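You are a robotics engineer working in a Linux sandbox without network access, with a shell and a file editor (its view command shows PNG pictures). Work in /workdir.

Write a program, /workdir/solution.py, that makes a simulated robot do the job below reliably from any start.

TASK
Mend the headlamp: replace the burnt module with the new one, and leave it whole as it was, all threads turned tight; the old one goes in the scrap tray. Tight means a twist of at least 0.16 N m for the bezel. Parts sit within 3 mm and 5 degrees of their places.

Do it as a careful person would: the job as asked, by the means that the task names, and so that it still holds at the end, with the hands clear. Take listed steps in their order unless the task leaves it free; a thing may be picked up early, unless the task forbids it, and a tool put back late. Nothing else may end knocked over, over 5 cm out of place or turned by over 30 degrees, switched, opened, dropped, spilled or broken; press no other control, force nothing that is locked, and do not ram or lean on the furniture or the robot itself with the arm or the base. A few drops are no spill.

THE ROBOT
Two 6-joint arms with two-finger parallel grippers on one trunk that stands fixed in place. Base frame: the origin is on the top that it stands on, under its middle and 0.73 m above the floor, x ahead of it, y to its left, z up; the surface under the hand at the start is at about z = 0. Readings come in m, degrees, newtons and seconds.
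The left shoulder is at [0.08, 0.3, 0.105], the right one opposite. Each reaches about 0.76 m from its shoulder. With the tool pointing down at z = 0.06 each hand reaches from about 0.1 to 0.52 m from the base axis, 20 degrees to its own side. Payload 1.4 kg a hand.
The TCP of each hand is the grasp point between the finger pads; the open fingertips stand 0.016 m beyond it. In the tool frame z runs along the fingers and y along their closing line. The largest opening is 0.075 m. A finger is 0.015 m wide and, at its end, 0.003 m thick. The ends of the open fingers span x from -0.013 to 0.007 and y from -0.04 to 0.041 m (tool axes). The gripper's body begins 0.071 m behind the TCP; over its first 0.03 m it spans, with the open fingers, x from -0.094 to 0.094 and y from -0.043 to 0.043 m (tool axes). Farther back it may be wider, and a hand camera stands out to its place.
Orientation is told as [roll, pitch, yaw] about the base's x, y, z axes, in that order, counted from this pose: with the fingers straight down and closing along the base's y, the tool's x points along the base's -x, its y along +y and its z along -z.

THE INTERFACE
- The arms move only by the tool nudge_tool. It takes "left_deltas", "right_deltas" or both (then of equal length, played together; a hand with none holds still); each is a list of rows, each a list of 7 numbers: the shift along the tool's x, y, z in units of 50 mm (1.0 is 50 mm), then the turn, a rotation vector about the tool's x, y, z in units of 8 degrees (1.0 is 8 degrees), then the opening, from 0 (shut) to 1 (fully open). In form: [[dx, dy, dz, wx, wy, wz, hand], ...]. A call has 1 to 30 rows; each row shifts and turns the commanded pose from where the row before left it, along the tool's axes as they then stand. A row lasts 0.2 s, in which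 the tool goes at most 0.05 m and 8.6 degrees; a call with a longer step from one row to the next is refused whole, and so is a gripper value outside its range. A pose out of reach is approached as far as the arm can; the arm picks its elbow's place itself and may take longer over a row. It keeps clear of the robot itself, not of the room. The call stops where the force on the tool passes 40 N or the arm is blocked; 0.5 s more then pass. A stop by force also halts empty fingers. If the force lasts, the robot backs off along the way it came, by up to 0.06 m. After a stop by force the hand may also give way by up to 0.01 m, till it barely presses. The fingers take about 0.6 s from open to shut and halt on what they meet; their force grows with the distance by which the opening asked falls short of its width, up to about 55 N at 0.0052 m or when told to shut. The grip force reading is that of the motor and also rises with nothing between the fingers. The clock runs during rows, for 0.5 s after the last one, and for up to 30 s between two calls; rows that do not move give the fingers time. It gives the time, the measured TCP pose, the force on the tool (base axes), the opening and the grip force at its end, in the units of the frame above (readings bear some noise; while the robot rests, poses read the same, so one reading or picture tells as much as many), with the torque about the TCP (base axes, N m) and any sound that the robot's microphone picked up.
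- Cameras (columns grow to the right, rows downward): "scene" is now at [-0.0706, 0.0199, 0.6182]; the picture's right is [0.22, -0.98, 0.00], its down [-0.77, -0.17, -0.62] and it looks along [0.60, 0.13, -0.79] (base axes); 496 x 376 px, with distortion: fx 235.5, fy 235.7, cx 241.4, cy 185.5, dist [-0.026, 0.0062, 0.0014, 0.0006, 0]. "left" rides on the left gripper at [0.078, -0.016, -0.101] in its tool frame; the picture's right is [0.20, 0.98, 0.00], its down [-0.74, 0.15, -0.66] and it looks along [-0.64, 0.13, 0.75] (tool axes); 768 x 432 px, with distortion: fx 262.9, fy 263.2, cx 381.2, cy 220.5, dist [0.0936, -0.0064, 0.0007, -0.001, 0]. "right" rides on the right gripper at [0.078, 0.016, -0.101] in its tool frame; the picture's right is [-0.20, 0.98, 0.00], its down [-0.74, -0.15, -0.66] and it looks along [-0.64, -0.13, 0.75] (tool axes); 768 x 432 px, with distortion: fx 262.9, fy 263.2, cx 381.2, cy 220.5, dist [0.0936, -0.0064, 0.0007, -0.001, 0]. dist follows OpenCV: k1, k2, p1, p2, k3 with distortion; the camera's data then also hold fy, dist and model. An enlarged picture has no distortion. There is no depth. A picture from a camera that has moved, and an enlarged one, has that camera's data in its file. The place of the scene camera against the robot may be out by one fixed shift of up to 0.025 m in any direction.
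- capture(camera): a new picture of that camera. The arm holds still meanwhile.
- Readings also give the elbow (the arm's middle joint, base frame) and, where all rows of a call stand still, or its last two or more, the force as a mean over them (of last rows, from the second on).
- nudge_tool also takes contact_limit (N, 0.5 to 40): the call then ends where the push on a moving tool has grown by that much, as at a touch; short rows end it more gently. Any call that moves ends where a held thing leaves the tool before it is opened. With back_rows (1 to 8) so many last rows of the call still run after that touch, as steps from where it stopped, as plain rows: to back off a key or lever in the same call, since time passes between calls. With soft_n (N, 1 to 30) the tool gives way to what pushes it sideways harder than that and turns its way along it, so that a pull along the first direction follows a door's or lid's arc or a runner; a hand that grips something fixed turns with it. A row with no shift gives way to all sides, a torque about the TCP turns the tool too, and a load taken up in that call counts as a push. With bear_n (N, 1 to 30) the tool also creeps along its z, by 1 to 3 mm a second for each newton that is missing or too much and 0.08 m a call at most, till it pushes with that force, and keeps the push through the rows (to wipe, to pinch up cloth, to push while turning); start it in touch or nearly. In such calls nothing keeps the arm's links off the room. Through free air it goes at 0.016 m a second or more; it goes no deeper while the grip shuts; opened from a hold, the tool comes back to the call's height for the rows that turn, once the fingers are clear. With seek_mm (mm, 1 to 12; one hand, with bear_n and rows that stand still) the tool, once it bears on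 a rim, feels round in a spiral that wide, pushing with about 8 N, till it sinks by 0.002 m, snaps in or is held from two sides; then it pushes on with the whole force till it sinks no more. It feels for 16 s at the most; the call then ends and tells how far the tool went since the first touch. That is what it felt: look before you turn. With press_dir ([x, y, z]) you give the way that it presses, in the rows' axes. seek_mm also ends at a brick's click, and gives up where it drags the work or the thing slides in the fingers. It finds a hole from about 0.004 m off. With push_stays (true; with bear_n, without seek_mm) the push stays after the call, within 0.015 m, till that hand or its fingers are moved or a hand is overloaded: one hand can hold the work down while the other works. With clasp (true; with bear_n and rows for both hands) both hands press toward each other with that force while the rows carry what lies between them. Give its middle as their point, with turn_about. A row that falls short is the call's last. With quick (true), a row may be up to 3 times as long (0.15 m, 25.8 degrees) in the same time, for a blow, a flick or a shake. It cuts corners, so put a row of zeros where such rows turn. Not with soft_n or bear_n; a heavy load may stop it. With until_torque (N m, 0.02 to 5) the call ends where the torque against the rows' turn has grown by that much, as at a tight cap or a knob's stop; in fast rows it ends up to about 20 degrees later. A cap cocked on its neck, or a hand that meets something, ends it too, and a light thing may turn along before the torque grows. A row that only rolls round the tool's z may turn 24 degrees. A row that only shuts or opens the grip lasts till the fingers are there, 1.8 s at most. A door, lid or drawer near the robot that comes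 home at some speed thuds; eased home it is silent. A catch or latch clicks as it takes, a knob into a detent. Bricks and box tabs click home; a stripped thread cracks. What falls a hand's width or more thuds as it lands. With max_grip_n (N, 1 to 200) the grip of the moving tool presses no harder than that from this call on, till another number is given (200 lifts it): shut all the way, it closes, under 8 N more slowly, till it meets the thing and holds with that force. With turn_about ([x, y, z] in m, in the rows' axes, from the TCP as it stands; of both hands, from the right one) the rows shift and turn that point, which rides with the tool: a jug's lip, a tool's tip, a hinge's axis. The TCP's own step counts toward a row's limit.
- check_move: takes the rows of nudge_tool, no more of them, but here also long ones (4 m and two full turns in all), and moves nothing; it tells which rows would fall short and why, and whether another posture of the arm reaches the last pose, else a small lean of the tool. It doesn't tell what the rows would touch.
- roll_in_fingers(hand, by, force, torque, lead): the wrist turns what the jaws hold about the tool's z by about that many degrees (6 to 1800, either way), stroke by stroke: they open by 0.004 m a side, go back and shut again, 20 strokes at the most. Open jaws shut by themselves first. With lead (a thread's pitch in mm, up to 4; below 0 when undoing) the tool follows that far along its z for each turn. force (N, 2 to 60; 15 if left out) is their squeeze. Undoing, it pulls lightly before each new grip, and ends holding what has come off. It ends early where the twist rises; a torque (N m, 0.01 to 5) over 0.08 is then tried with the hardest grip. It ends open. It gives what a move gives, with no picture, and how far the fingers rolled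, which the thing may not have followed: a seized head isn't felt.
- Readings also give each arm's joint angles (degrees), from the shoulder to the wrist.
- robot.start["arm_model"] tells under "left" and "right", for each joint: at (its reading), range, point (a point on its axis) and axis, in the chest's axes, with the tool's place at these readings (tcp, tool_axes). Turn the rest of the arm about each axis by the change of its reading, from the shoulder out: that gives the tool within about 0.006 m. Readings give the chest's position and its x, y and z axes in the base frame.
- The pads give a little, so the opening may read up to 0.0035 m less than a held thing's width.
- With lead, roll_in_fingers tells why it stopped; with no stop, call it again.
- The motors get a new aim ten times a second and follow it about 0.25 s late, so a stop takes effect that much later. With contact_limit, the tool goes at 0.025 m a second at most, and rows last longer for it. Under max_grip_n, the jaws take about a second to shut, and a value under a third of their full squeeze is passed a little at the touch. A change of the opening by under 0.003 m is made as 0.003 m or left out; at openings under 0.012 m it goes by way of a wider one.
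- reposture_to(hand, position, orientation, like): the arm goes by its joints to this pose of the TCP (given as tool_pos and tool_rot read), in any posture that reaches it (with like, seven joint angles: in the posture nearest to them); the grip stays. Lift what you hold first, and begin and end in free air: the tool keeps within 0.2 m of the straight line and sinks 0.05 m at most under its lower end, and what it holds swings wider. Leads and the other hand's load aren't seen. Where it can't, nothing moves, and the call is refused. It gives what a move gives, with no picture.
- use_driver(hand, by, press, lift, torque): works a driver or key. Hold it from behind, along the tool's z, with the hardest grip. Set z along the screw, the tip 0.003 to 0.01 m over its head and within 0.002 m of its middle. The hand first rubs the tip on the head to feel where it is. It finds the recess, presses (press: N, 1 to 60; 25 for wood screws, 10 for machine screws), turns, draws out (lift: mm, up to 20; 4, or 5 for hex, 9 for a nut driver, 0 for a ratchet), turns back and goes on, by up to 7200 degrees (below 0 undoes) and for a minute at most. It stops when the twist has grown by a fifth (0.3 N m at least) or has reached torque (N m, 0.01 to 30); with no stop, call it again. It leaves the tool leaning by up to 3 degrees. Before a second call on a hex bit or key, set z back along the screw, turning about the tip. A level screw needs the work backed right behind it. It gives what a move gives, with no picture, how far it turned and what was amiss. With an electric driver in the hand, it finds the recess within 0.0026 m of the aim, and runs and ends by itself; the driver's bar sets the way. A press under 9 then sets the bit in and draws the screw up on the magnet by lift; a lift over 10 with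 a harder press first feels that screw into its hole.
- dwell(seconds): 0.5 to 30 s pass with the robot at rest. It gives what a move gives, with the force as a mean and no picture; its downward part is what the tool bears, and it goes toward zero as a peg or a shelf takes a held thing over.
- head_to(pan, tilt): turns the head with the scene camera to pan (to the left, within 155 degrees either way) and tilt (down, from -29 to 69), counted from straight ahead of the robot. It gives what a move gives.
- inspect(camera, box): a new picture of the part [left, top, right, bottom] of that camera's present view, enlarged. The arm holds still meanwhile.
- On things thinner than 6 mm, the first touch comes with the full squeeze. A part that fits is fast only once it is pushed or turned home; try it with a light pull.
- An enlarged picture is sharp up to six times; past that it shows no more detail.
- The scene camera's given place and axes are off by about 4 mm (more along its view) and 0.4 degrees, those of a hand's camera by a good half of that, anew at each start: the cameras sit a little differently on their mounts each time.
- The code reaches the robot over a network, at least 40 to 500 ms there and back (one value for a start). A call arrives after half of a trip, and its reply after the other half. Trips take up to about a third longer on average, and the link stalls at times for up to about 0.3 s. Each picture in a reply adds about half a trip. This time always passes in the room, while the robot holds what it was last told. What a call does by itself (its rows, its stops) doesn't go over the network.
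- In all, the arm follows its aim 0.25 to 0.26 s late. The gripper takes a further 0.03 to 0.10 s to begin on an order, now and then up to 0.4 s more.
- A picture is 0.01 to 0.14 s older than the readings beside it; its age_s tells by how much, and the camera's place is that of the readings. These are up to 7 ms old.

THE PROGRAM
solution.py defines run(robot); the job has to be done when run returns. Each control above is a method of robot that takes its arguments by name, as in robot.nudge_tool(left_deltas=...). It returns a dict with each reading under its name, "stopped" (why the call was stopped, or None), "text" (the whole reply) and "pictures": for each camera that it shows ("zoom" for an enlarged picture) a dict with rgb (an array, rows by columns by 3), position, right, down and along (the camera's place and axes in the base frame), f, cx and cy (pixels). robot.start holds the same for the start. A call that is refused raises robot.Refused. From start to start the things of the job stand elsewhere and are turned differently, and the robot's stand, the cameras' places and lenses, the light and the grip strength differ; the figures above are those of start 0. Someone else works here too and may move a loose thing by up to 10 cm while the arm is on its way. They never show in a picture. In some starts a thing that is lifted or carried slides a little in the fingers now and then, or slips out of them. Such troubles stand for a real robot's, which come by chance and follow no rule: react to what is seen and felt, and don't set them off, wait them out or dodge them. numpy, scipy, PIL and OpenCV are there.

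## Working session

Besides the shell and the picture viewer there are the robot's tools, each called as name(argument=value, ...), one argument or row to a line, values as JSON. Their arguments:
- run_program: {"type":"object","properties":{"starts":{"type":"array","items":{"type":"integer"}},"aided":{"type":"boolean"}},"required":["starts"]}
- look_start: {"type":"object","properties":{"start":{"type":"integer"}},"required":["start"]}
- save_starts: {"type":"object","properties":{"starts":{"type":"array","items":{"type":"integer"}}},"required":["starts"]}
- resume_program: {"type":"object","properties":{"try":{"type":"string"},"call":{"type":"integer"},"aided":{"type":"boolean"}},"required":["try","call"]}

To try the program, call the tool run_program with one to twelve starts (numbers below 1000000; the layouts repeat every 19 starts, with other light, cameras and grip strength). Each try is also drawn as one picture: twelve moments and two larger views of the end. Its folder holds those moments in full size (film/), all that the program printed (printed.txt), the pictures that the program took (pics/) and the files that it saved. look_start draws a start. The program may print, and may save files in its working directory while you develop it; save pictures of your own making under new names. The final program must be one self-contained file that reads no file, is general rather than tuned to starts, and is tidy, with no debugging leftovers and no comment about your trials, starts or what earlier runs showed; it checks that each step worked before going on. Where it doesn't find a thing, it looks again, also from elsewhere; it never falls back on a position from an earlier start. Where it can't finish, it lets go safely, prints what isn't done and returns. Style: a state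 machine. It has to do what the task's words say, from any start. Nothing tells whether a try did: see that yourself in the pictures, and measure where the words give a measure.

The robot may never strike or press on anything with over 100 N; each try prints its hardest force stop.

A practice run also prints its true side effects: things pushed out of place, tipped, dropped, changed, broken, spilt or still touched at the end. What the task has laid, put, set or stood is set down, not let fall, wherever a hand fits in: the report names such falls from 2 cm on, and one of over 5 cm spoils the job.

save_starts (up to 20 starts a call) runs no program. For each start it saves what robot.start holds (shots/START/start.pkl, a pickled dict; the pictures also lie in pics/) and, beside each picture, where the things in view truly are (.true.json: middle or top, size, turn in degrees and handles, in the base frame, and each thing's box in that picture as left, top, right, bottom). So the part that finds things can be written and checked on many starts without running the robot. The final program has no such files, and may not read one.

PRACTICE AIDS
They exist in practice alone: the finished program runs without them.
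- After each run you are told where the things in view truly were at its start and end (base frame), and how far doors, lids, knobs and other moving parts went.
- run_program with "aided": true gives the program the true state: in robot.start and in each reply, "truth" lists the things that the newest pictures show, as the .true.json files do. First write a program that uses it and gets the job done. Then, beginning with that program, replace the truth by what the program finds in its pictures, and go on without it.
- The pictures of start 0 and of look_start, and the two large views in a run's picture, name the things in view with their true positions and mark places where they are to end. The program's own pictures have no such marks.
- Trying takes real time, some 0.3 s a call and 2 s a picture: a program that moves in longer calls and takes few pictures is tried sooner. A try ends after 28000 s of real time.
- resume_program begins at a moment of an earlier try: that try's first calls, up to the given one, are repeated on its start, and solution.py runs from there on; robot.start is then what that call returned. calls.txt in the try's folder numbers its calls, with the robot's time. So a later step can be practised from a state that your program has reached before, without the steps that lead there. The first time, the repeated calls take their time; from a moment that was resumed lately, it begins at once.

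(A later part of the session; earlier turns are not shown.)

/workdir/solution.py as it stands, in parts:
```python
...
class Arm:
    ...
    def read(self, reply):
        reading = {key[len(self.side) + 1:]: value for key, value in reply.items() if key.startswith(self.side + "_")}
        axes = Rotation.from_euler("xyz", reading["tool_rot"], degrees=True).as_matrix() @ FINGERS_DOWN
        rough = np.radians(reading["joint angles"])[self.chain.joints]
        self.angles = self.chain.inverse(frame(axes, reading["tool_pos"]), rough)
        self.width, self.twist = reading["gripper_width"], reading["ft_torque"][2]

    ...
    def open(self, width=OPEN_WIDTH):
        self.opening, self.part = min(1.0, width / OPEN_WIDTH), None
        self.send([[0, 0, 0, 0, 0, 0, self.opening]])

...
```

View /workdir/runs/071_start535/film.png

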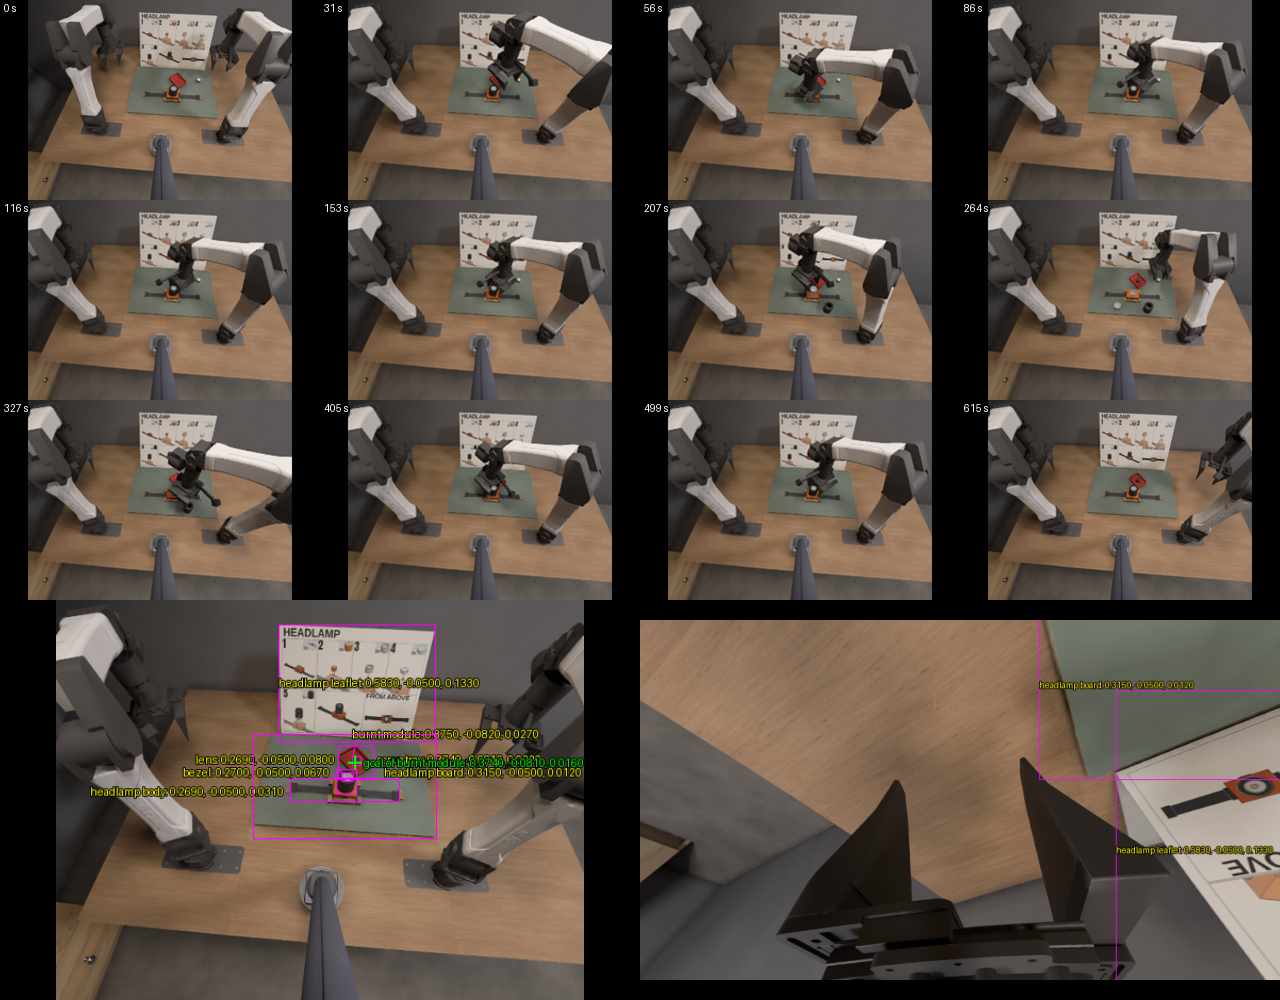

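run_program(
  starts=[536,537,538,539,540,541,542,543,544,545,546,547],
)

```text
start 536: the program ran to its end; ended at 708 s after 405 calls; force stops 0; side effects: none; picture: runs/072_start536/film.png
truly, at the start (base frame, m): new module middle [0.329, -0.15, 0.023], turned 168.0 degrees; lens middle [0.22, 0.0, 0.08], turned -90.0 degrees; bezel middle [0.22, 0.0, 0.067], turned -90.0 degrees; scrap tray top [0.316, 0.021, 0.016], turned -118.0 degrees; scrap tray middle [0.316, 0.021, 0.022], turned -118.0 degrees; headlamp leaflet middle [0.533, 0.0, 0.133], turned -90.0 degrees; headlamp board middle [0.265, 0.0, 0.012], turned -90.0 degrees; headlamp body middle [0.219, 0.0, 0.031], turned -90.0 degrees
truly, at the end (base frame, m): new module middle [0.219, 0.0, 0.054], turned -161.0 degrees; lens middle [0.219, -0.001, 0.08], turned -91.0 degrees; bezel middle [0.22, 0.0, 0.067], turned 30.0 degrees; burnt module middle [0.318, 0.022, 0.027], turned -160.0 degrees; scrap tray top [0.316, 0.021, 0.016], turned -118.0 degrees; scrap tray middle [0.316, 0.021, 0.022], turned -118.0 degrees; headlamp board middle [0.265, 0.0, 0.012], turned -90.0 degrees; headlamp body middle [0.219, 0.0, 0.031], turned -91.0 degrees; headlamp leaflet middle [0.533, 0.0, 0.133], turned -90.0 degrees
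The headlamp is mended and the burnt module is in the scrap tray.

start 537: the program ran to its end; ended at 614 s after 385 calls; force stops 0; side effects: none; picture: runs/072_start537/film.png
truly, at the start (base frame, m): new module middle [0.471, -0.144, 0.023], turned 138.0 degrees; lens middle [0.32, -0.05, 0.08], turned -90.0 degrees; bezel middle [0.32, -0.05, 0.067], turned -90.0 degrees; scrap tray top [0.415, 0.135, 0.016], turned -90.0 degrees; scrap tray middle [0.415, 0.135, 0.022], turned -90.0 degrees; headlamp board middle [0.365, -0.05, 0.012], turned -90.0 degrees; headlamp body middle [0.319, -0.05, 0.031], turned -90.0 degrees; headlamp leaflet middle [0.633, -0.05, 0.133], turned -90.0 degrees
truly, at the end (base frame, m): new module middle [0.32, -0.05, 0.054], turned 165.0 degrees; reflector middle [0.319, -0.05, 0.067], turned -87.0 degrees; lens middle [0.32, -0.049, 0.08], turned -86.0 degrees; bezel middle [0.32, -0.05, 0.067], turned 31.0 degrees; burnt module middle [0.416, 0.135, 0.027], turned -57.0 degrees; scrap tray top [0.415, 0.135, 0.016], turned -90.0 degrees; scrap tray middle [0.415, 0.135, 0.022], turned -90.0 degrees; headlamp body middle [0.319, -0.05, 0.031], turned -91.0 degrees; headlamp board middle [0.365, -0.05, 0.012], turned -90.0 degrees
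truly, parts that move: light switch rocker turns from -7 (shut) to 7 (open) degrees: 7 at the start, 7 to 7 on the way, 7 at the end
The headlamp is mended and the burnt module is in the scrap tray.

start 538: the program ran to its end; ended at 599 s after 418 calls; force stops 0; side effects: none; picture: runs/072_start538/film.png
truly, at the start (base frame, m): new module middle [0.434, -0.12, 0.023], turned -35.0 degrees; lens middle [0.32, -0.05, 0.08], turned -90.0 degrees; bezel middle [0.32, -0.05, 0.067], turned -90.0 degrees; scrap tray top [0.415, 0.135, 0.016], turned -90.0 degrees; scrap tray middle [0.415, 0.135, 0.022], turned -90.0 degrees; headlamp board middle [0.365, -0.05, 0.012], turned -90.0 degrees; headlamp body middle [0.319, -0.05, 0.031], turned -90.0 degrees; headlamp leaflet middle [0.633, -0.05, 0.133], turned -90.0 degrees
truly, at the end (base frame, m): new module middle [0.319, -0.05, 0.054], turned -16.0 degrees; lens middle [0.318, -0.05, 0.08], turned -90.0 degrees; bezel middle [0.32, -0.05, 0.067], turned 28.0 degrees; burnt module middle [0.415, 0.135, 0.027], turned -61.0 degrees; scrap tray top [0.415, 0.135, 0.016], turned -90.0 degrees; scrap tray middle [0.415, 0.135, 0.022], turned -90.0 degrees; headlamp body middle [0.319, -0.05, 0.031], turned -91.0 degrees; headlamp board middle [0.365, -0.05, 0.012], turned -90.0 degrees
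The headlamp is mended and the burnt module is in the scrap tray.

start 539: the program ran to its end; ended at 572 s after 434 calls; force stops 0; side effects: none; picture: runs/072_start539/film.png
truly, at the start (base frame, m): new module middle [0.428, -0.112, 0.023], turned 96.0 degrees; lens middle [0.32, 0.0, 0.08], turned -90.0 degrees; bezel middle [0.32, 0.0, 0.067], turned -90.0 degrees; scrap tray top [0.415, 0.185, 0.016], turned -90.0 degrees; scrap tray middle [0.415, 0.185, 0.022], turned -90.0 degrees; headlamp board middle [0.365, 0.0, 0.012], turned -90.0 degrees; headlamp body middle [0.319, 0.0, 0.031], turned -90.0 degrees; headlamp leaflet middle [0.633, 0.0, 0.133], turned -90.0 degrees
truly, at the end (base frame, m): new module middle [0.319, 0.0, 0.054], turned 126.0 degrees; lens middle [0.318, 0.0, 0.08], turned -80.0 degrees; bezel middle [0.32, 0.0, 0.067], turned 25.0 degrees; burnt module middle [0.417, 0.185, 0.027], turned -56.0 degrees; scrap tray top [0.415, 0.185, 0.016], turned -90.0 degrees; scrap tray middle [0.415, 0.185, 0.022], turned -90.0 degrees; headlamp body middle [0.319, 0.0, 0.031], turned -91.0 degrees; headlamp board middle [0.365, 0.0, 0.012], turned -90.0 degrees
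Trying to put in the new module: the right arm stopped (stopped in row 7 (right hand): the held thing left the tool; the commanded pose is now the measured one).
The headlamp is mended and the burnt module is in the scrap tray.

start 540: the program ran to its end; ended at 613 s after 388 calls; force stops 0; side effects: none; picture: runs/072_start540/film.png
truly, at the start (base frame, m): new module middle [0.386, -0.207, 0.023], turned 70.0 degrees; lens middle [0.32, 0.0, 0.08], turned -90.0 degrees; bezel middle [0.32, 0.0, 0.067], turned -90.0 degrees; scrap tray top [0.441, -0.015, 0.016], turned -73.0 degrees; scrap tray middle [0.441, -0.015, 0.022], turned -73.0 degrees; headlamp board middle [0.365, 0.0, 0.012], turned -90.0 degrees; headlamp body middle [0.319, 0.0, 0.031], turned -90.0 degrees; headlamp leaflet middle [0.633, 0.0, 0.133], turned -90.0 degrees
truly, at the end (base frame, m): lens middle [0.318, 0.0, 0.08], turned -88.0 degrees; bezel middle [0.32, 0.0, 0.067], turned -7.0 degrees; burnt module middle [0.444, -0.015, 0.027], turned -100.0 degrees; scrap tray top [0.441, -0.015, 0.016], turned -73.0 degrees; headlamp body middle [0.319, 0.0, 0.031], turned -91.0 degrees; headlamp board middle [0.365, 0.0, 0.012], turned -90.0 degrees; scrap tray middle [0.441, -0.015, 0.022], turned -73.0 degrees
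The headlamp is mended and the burnt module is in the scrap tray.

start 541: the program ran to its end; ended at 659 s after 501 calls; force stops 0; side effects: none; picture: runs/072_start541/film.png
truly, at the start (base frame, m): new module middle [0.363, -0.085, 0.023], turned -82.0 degrees; lens middle [0.27, -0.1, 0.08], turned -90.0 degrees; bezel middle [0.27, -0.1, 0.067], turned -90.0 degrees; scrap tray top [0.365, 0.085, 0.016], turned -90.0 degrees; scrap tray middle [0.365, 0.085, 0.022], turned -90.0 degrees; headlamp board middle [0.315, -0.1, 0.012], turned -90.0 degrees; headlamp body middle [0.269, -0.1, 0.031], turned -90.0 degrees; headlamp leaflet middle [0.583, -0.1, 0.133], turned -90.0 degrees
truly, at the end (base frame, m): new module middle [0.269, -0.1, 0.054], turned -79.0 degrees; reflector middle [0.269, -0.1, 0.067], turned -92.0 degrees; lens middle [0.269, -0.101, 0.08], turned -90.0 degrees; bezel middle [0.27, -0.1, 0.067], turned 91.0 degrees; burnt module middle [0.365, 0.083, 0.027], turned -62.0 degrees; scrap tray top [0.365, 0.085, 0.016], turned -90.0 degrees; headlamp body middle [0.269, -0.1, 0.031], turned -91.0 degrees; headlamp board middle [0.315, -0.1, 0.012], turned -90.0 degrees; scrap tray middle [0.365, 0.085, 0.022], turned -90.0 degrees; headlamp leaflet middle [0.583, -0.1, 0.133], turned -90.0 degrees
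Trying to put back the reflector and lens: the reflector is not seen under the lens.
Trying to free the hands: the lens has come off the reflector.
The headlamp is mended and the burnt module is in the scrap tray.

start 542: the program ran to its end; ended at 711 s after 378 calls; force stops 0; side effects: none; picture: runs/072_start542/film.png
truly, at the start (base frame, m): new module middle [0.42, -0.013, 0.023], turned 131.0 degrees; lens middle [0.32, 0.05, 0.08], turned -90.0 degrees; bezel middle [0.32, 0.05, 0.067], turned -90.0 degrees; scrap tray top [0.415, 0.235, 0.016], turned -90.0 degrees; scrap tray middle [0.415, 0.235, 0.022], turned -90.0 degrees; headlamp board middle [0.365, 0.05, 0.012], turned -90.0 degrees; headlamp body middle [0.319, 0.05, 0.031], turned -90.0 degrees; headlamp leaflet middle [0.633, 0.05, 0.133], turned -90.0 degrees
truly, at the end (base frame, m): lens middle [0.318, 0.051, 0.08], turned -90.0 degrees; bezel middle [0.32, 0.05, 0.067], turned 27.0 degrees; burnt module middle [0.417, 0.234, 0.027], turned -56.0 degrees; scrap tray top [0.415, 0.235, 0.016], turned -90.0 degrees; scrap tray middle [0.415, 0.235, 0.022], turned -90.0 degrees; headlamp body middle [0.319, 0.05, 0.031], turned -91.0 degrees; headlamp board middle [0.365, 0.05, 0.012], turned -90.0 degrees
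The headlamp is mended and the burnt module is in the scrap tray.

start 543: the program ran to its end; ended at 588 s after 398 calls; force stops 0; side effects: none; picture: runs/072_start543/film.png
truly, at the start (base frame, m): new module middle [0.455, -0.046, 0.023], turned 101.0 degrees; lens middle [0.32, 0.0, 0.08], turned -90.0 degrees; bezel middle [0.32, 0.0, 0.067], turned -90.0 degrees; scrap tray top [0.415, 0.185, 0.016], turned -90.0 degrees; scrap tray middle [0.415, 0.185, 0.022], turned -90.0 degrees; headlamp board middle [0.365, 0.0, 0.012], turned -90.0 degrees; headlamp body middle [0.319, 0.0, 0.031], turned -90.0 degrees; headlamp leaflet middle [0.633, 0.0, 0.133], turned -90.0 degrees
truly, at the end (base frame, m): lens middle [0.319, 0.001, 0.08], turned -91.0 degrees; bezel middle [0.32, 0.0, 0.067], turned 60.0 degrees; burnt module middle [0.417, 0.186, 0.027], turned -56.0 degrees; scrap tray top [0.415, 0.185, 0.016], turned -90.0 degrees; scrap tray middle [0.415, 0.185, 0.022], turned -90.0 degrees; headlamp body middle [0.319, 0.0, 0.031], turned -91.0 degrees; headlamp board middle [0.365, 0.0, 0.012], turned -90.0 degrees
The headlamp is mended and the burnt module is in the scrap tray.

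start 544: the program ran to its end; ended at 570 s after 417 calls; force stops 0; side effects: none; picture: runs/072_start544/film.png
truly, at the start (base frame, m): new module middle [0.392, -0.011, 0.023], turned 138.0 degrees; lens middle [0.32, 0.0, 0.08], turned -90.0 degrees; bezel middle [0.32, 0.0, 0.067], turned -90.0 degrees; scrap tray top [0.415, 0.185, 0.016], turned -90.0 degrees; scrap tray middle [0.415, 0.185, 0.022], turned -90.0 degrees; headlamp board middle [0.365, 0.0, 0.012], turned -90.0 degrees; headlamp body middle [0.319, 0.0, 0.031], turned -90.0 degrees; headlamp leaflet middle [0.633, 0.0, 0.133], turned -90.0 degrees
truly, at the end (base frame, m): lens middle [0.32, 0.0, 0.08], turned -89.0 degrees; bezel middle [0.32, 0.0, 0.067], turned 27.0 degrees; burnt module middle [0.418, 0.184, 0.027], turned 3.0 degrees; scrap tray top [0.415, 0.185, 0.016], turned -90.0 degrees; scrap tray middle [0.415, 0.185, 0.022], turned -90.0 degrees; headlamp body middle [0.319, 0.0, 0.031], turned -91.0 degrees; headlamp board middle [0.365, 0.0, 0.012], turned -90.0 degrees
The headlamp is mended and the burnt module is in the scrap tray.

start 545: the program ran to its end; ended at 518 s after 396 calls; force stops 0; side effects: none; picture: runs/072_start545/film.png
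truly, at the start (base frame, m): new module middle [0.391, -0.026, 0.023], turned -45.0 degrees; lens middle [0.27, 0.1, 0.08], turned -90.0 degrees; bezel middle [0.27, 0.1, 0.067], turned -90.0 degrees; scrap tray top [0.365, 0.285, 0.016], turned -90.0 degrees; scrap tray middle [0.365, 0.285, 0.022], turned -90.0 degrees; headlamp board middle [0.315, 0.1, 0.012], turned -90.0 degrees; headlamp body middle [0.269, 0.1, 0.031], turned -90.0 degrees; headlamp leaflet middle [0.583, 0.1, 0.133], turned -90.0 degrees
truly, at the end (base frame, m): lens middle [0.268, 0.1, 0.08], turned -90.0 degrees; bezel middle [0.27, 0.1, 0.067], turned 29.0 degrees; burnt module middle [0.366, 0.285, 0.027], turned -48.0 degrees; scrap tray top [0.365, 0.285, 0.016], turned -90.0 degrees; scrap tray middle [0.365, 0.285, 0.022], turned -90.0 degrees; headlamp body middle [0.269, 0.1, 0.031], turned -91.0 degrees; headlamp board middle [0.315, 0.1, 0.012], turned -90.0 degrees; headlamp leaflet middle [0.583, 0.1, 0.133], turned -90.0 degrees
The headlamp is mended and the burnt module is in the scrap tray.

start 546: the program ran to its end; ended at 601 s after 413 calls; force stops 0; side effects: none; picture: runs/072_start546/film.png
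truly, at the start (base frame, m): new module middle [0.459, -0.228, 0.023], turned -156.0 degrees; lens middle [0.32, -0.05, 0.08], turned -90.0 degrees; bezel middle [0.32, -0.05, 0.067], turned -90.0 degrees; scrap tray top [0.413, -0.018, 0.016], turned -97.0 degrees; headlamp board middle [0.365, -0.05, 0.012], turned -90.0 degrees; headlamp body middle [0.319, -0.05, 0.031], turned -90.0 degrees; scrap tray middle [0.413, -0.018, 0.022], turned -97.0 degrees; headlamp leaflet middle [0.633, -0.05, 0.133], turned -90.0 degrees
truly, at the end (base frame, m): new module middle [0.319, -0.05, 0.054], turned -64.0 degrees; lens middle [0.319, -0.05, 0.08], turned -151.0 degrees; bezel middle [0.32, -0.05, 0.067], turned -35.0 degrees; burnt module middle [0.416, -0.017, 0.027], turned -94.0 degrees; scrap tray top [0.413, -0.018, 0.016], turned -97.0 degrees; headlamp body middle [0.319, -0.05, 0.031], turned -91.0 degrees; headlamp board middle [0.365, -0.05, 0.012], turned -90.0 degrees; scrap tray middle [0.413, -0.018, 0.022], turned -97.0 degrees
The headlamp is mended and the burnt module is in the scrap tray.

start 547: the program ran to its end; ended at 696 s after 398 calls; force stops 0; side effects: none; picture: runs/072_start547/film.png
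truly, at the start (base frame, m): new module middle [0.421, -0.187, 0.023], turned 125.0 degrees; lens middle [0.32, 0.0, 0.08], turned -90.0 degrees; bezel middle [0.32, 0.0, 0.067], turned -90.0 degrees; scrap tray top [0.415, 0.185, 0.016], turned -90.0 degrees; scrap tray middle [0.415, 0.185, 0.022], turned -90.0 degrees; headlamp board middle [0.365, 0.0, 0.012], turned -90.0 degrees; headlamp body middle [0.319, 0.0, 0.031], turned -90.0 degrees; headlamp leaflet middle [0.633, 0.0, 0.133], turned -90.0 degrees
truly, at the end (base frame, m): lens middle [0.319, 0.0, 0.08], turned -91.0 degrees; bezel middle [0.32, 0.0, 0.067], turned 32.0 degrees; burnt module middle [0.415, 0.184, 0.027], turned -58.0 degrees; scrap tray top [0.415, 0.185, 0.016], turned -90.0 degrees; scrap tray middle [0.415, 0.185, 0.022], turned -90.0 degrees; headlamp body middle [0.319, 0.0, 0.031], turned -91.0 degrees; headlamp board middle [0.365, 0.0, 0.012], turned -90.0 degrees
The headlamp is mended and the burnt module is in the scrap tray.
```

View /workdir/runs/072_start541/film.png

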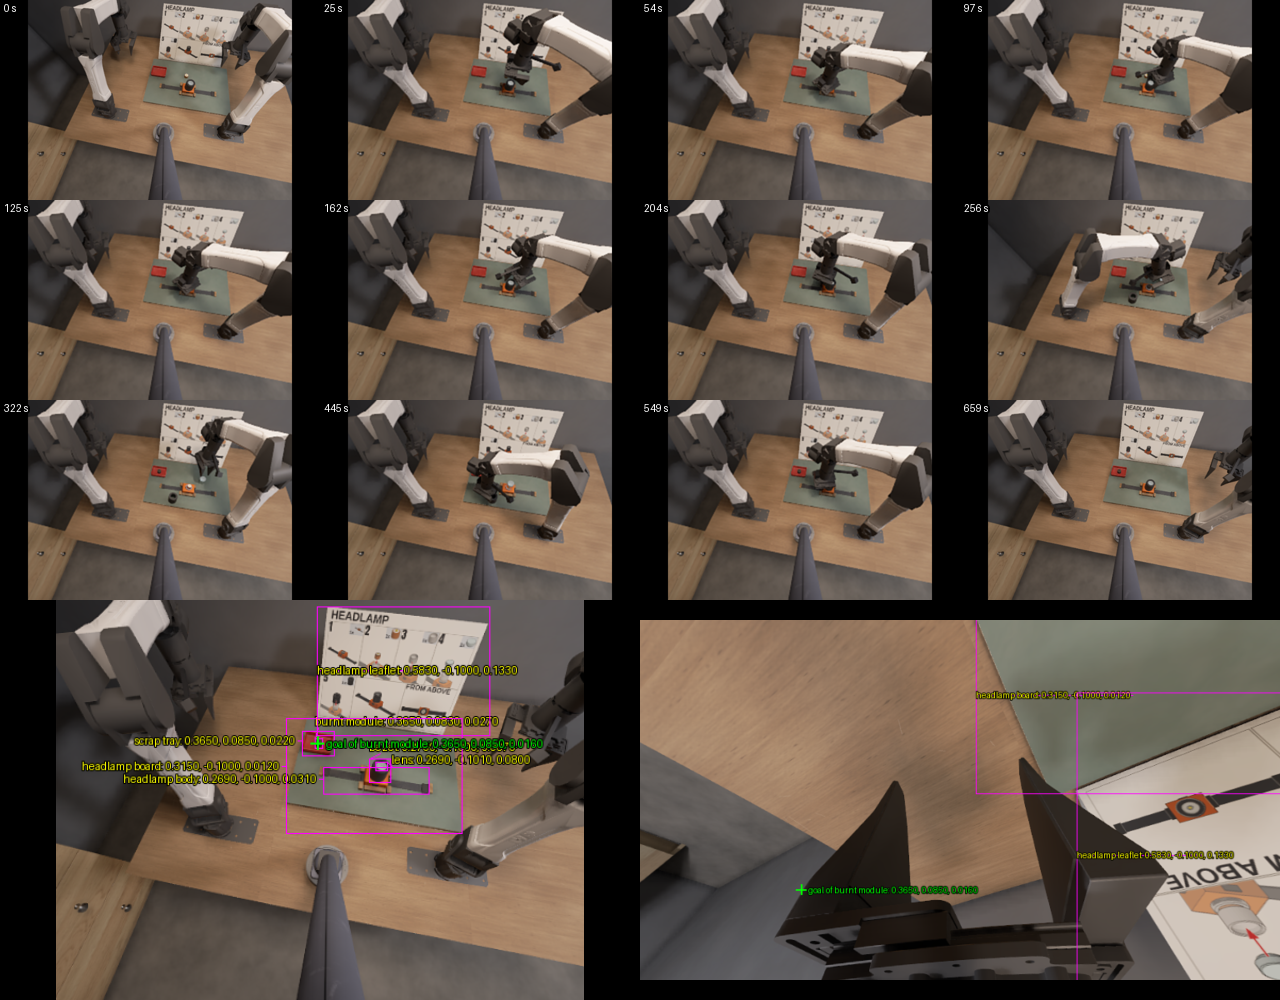

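```bash
cd /workdir; cmp solution.py lamp_071.py && cmp solution.py runs/072_start547/solution.py && echo same; grep -nE "^(import|from) " solution.py | tr '\n' ';'; echo; grep -nE "#" solution.py | cut -c1-110; python3 - <<'E'
import re,glob
r=[]
for f in sorted(glob.glob('/workdir/runs/066_*/dbg.txt')):
    s=open(f).read()
    if '===== TIGHTEN' in s:
        t=[float(x) for x in re.findall(r'\] move .* tw (-?[\d.]+)',s[s.rindex('===== TIGHTEN'):s.rindex('===== WITHDRAW')])]
        r.append(max(t))
print(r)
E
```

```text
same
11:import itertools;12:import math;13:from collections import Counter, namedtuple;14:from contextlib import suppress;15:from enum import Enum, auto;16:from functools import cached_property;18:import cv2;19:import numpy as np;20:from scipy.ndimage import binary_erosion, binary_fill_holes;21:from scipy.optimize import lsq_linear;22:from scipy.spatial.transform import Rotation;
39:# Outlines of the right hand's fingers as its camera sees them, in tool axes with the jaws shut:
40:# inner root, inner knee, both corners of the tip, outer knee, shoulder. The left hand is the mirror image.
48:# ---------------------------------------------------------------- geometry
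165:# ---------------------------------------------------------------- pictures
339:# ---------------------------------------------------------------- where the cameras and hands truly are
449:# ---------------------------------------------------------------- the round parts
451:# How freely a thing may sit: its likely tilt and rise, and the lowest and highest it is sought at.
717:# ---------------------------------------------------------------- the arms
925:# ---------------------------------------------------------------- the job
944:# Points just off the gripper's underside and the sloping backs of its fingers, in tool axes.
982:    # -- what is where
1025:    # -- seeing
1200:    # -- moving
1232:    # -- planning
1304:    # -- taking
1413:    # -- putting
1545:    # -- screwing
1570:    # -- the steps
1702:    # -- the order of the steps
[0.38, 0.57, 0.41, 0.37, 0.38, 0.5, 0.43, 0.4, 0.35, 0.39, 0.43]
```

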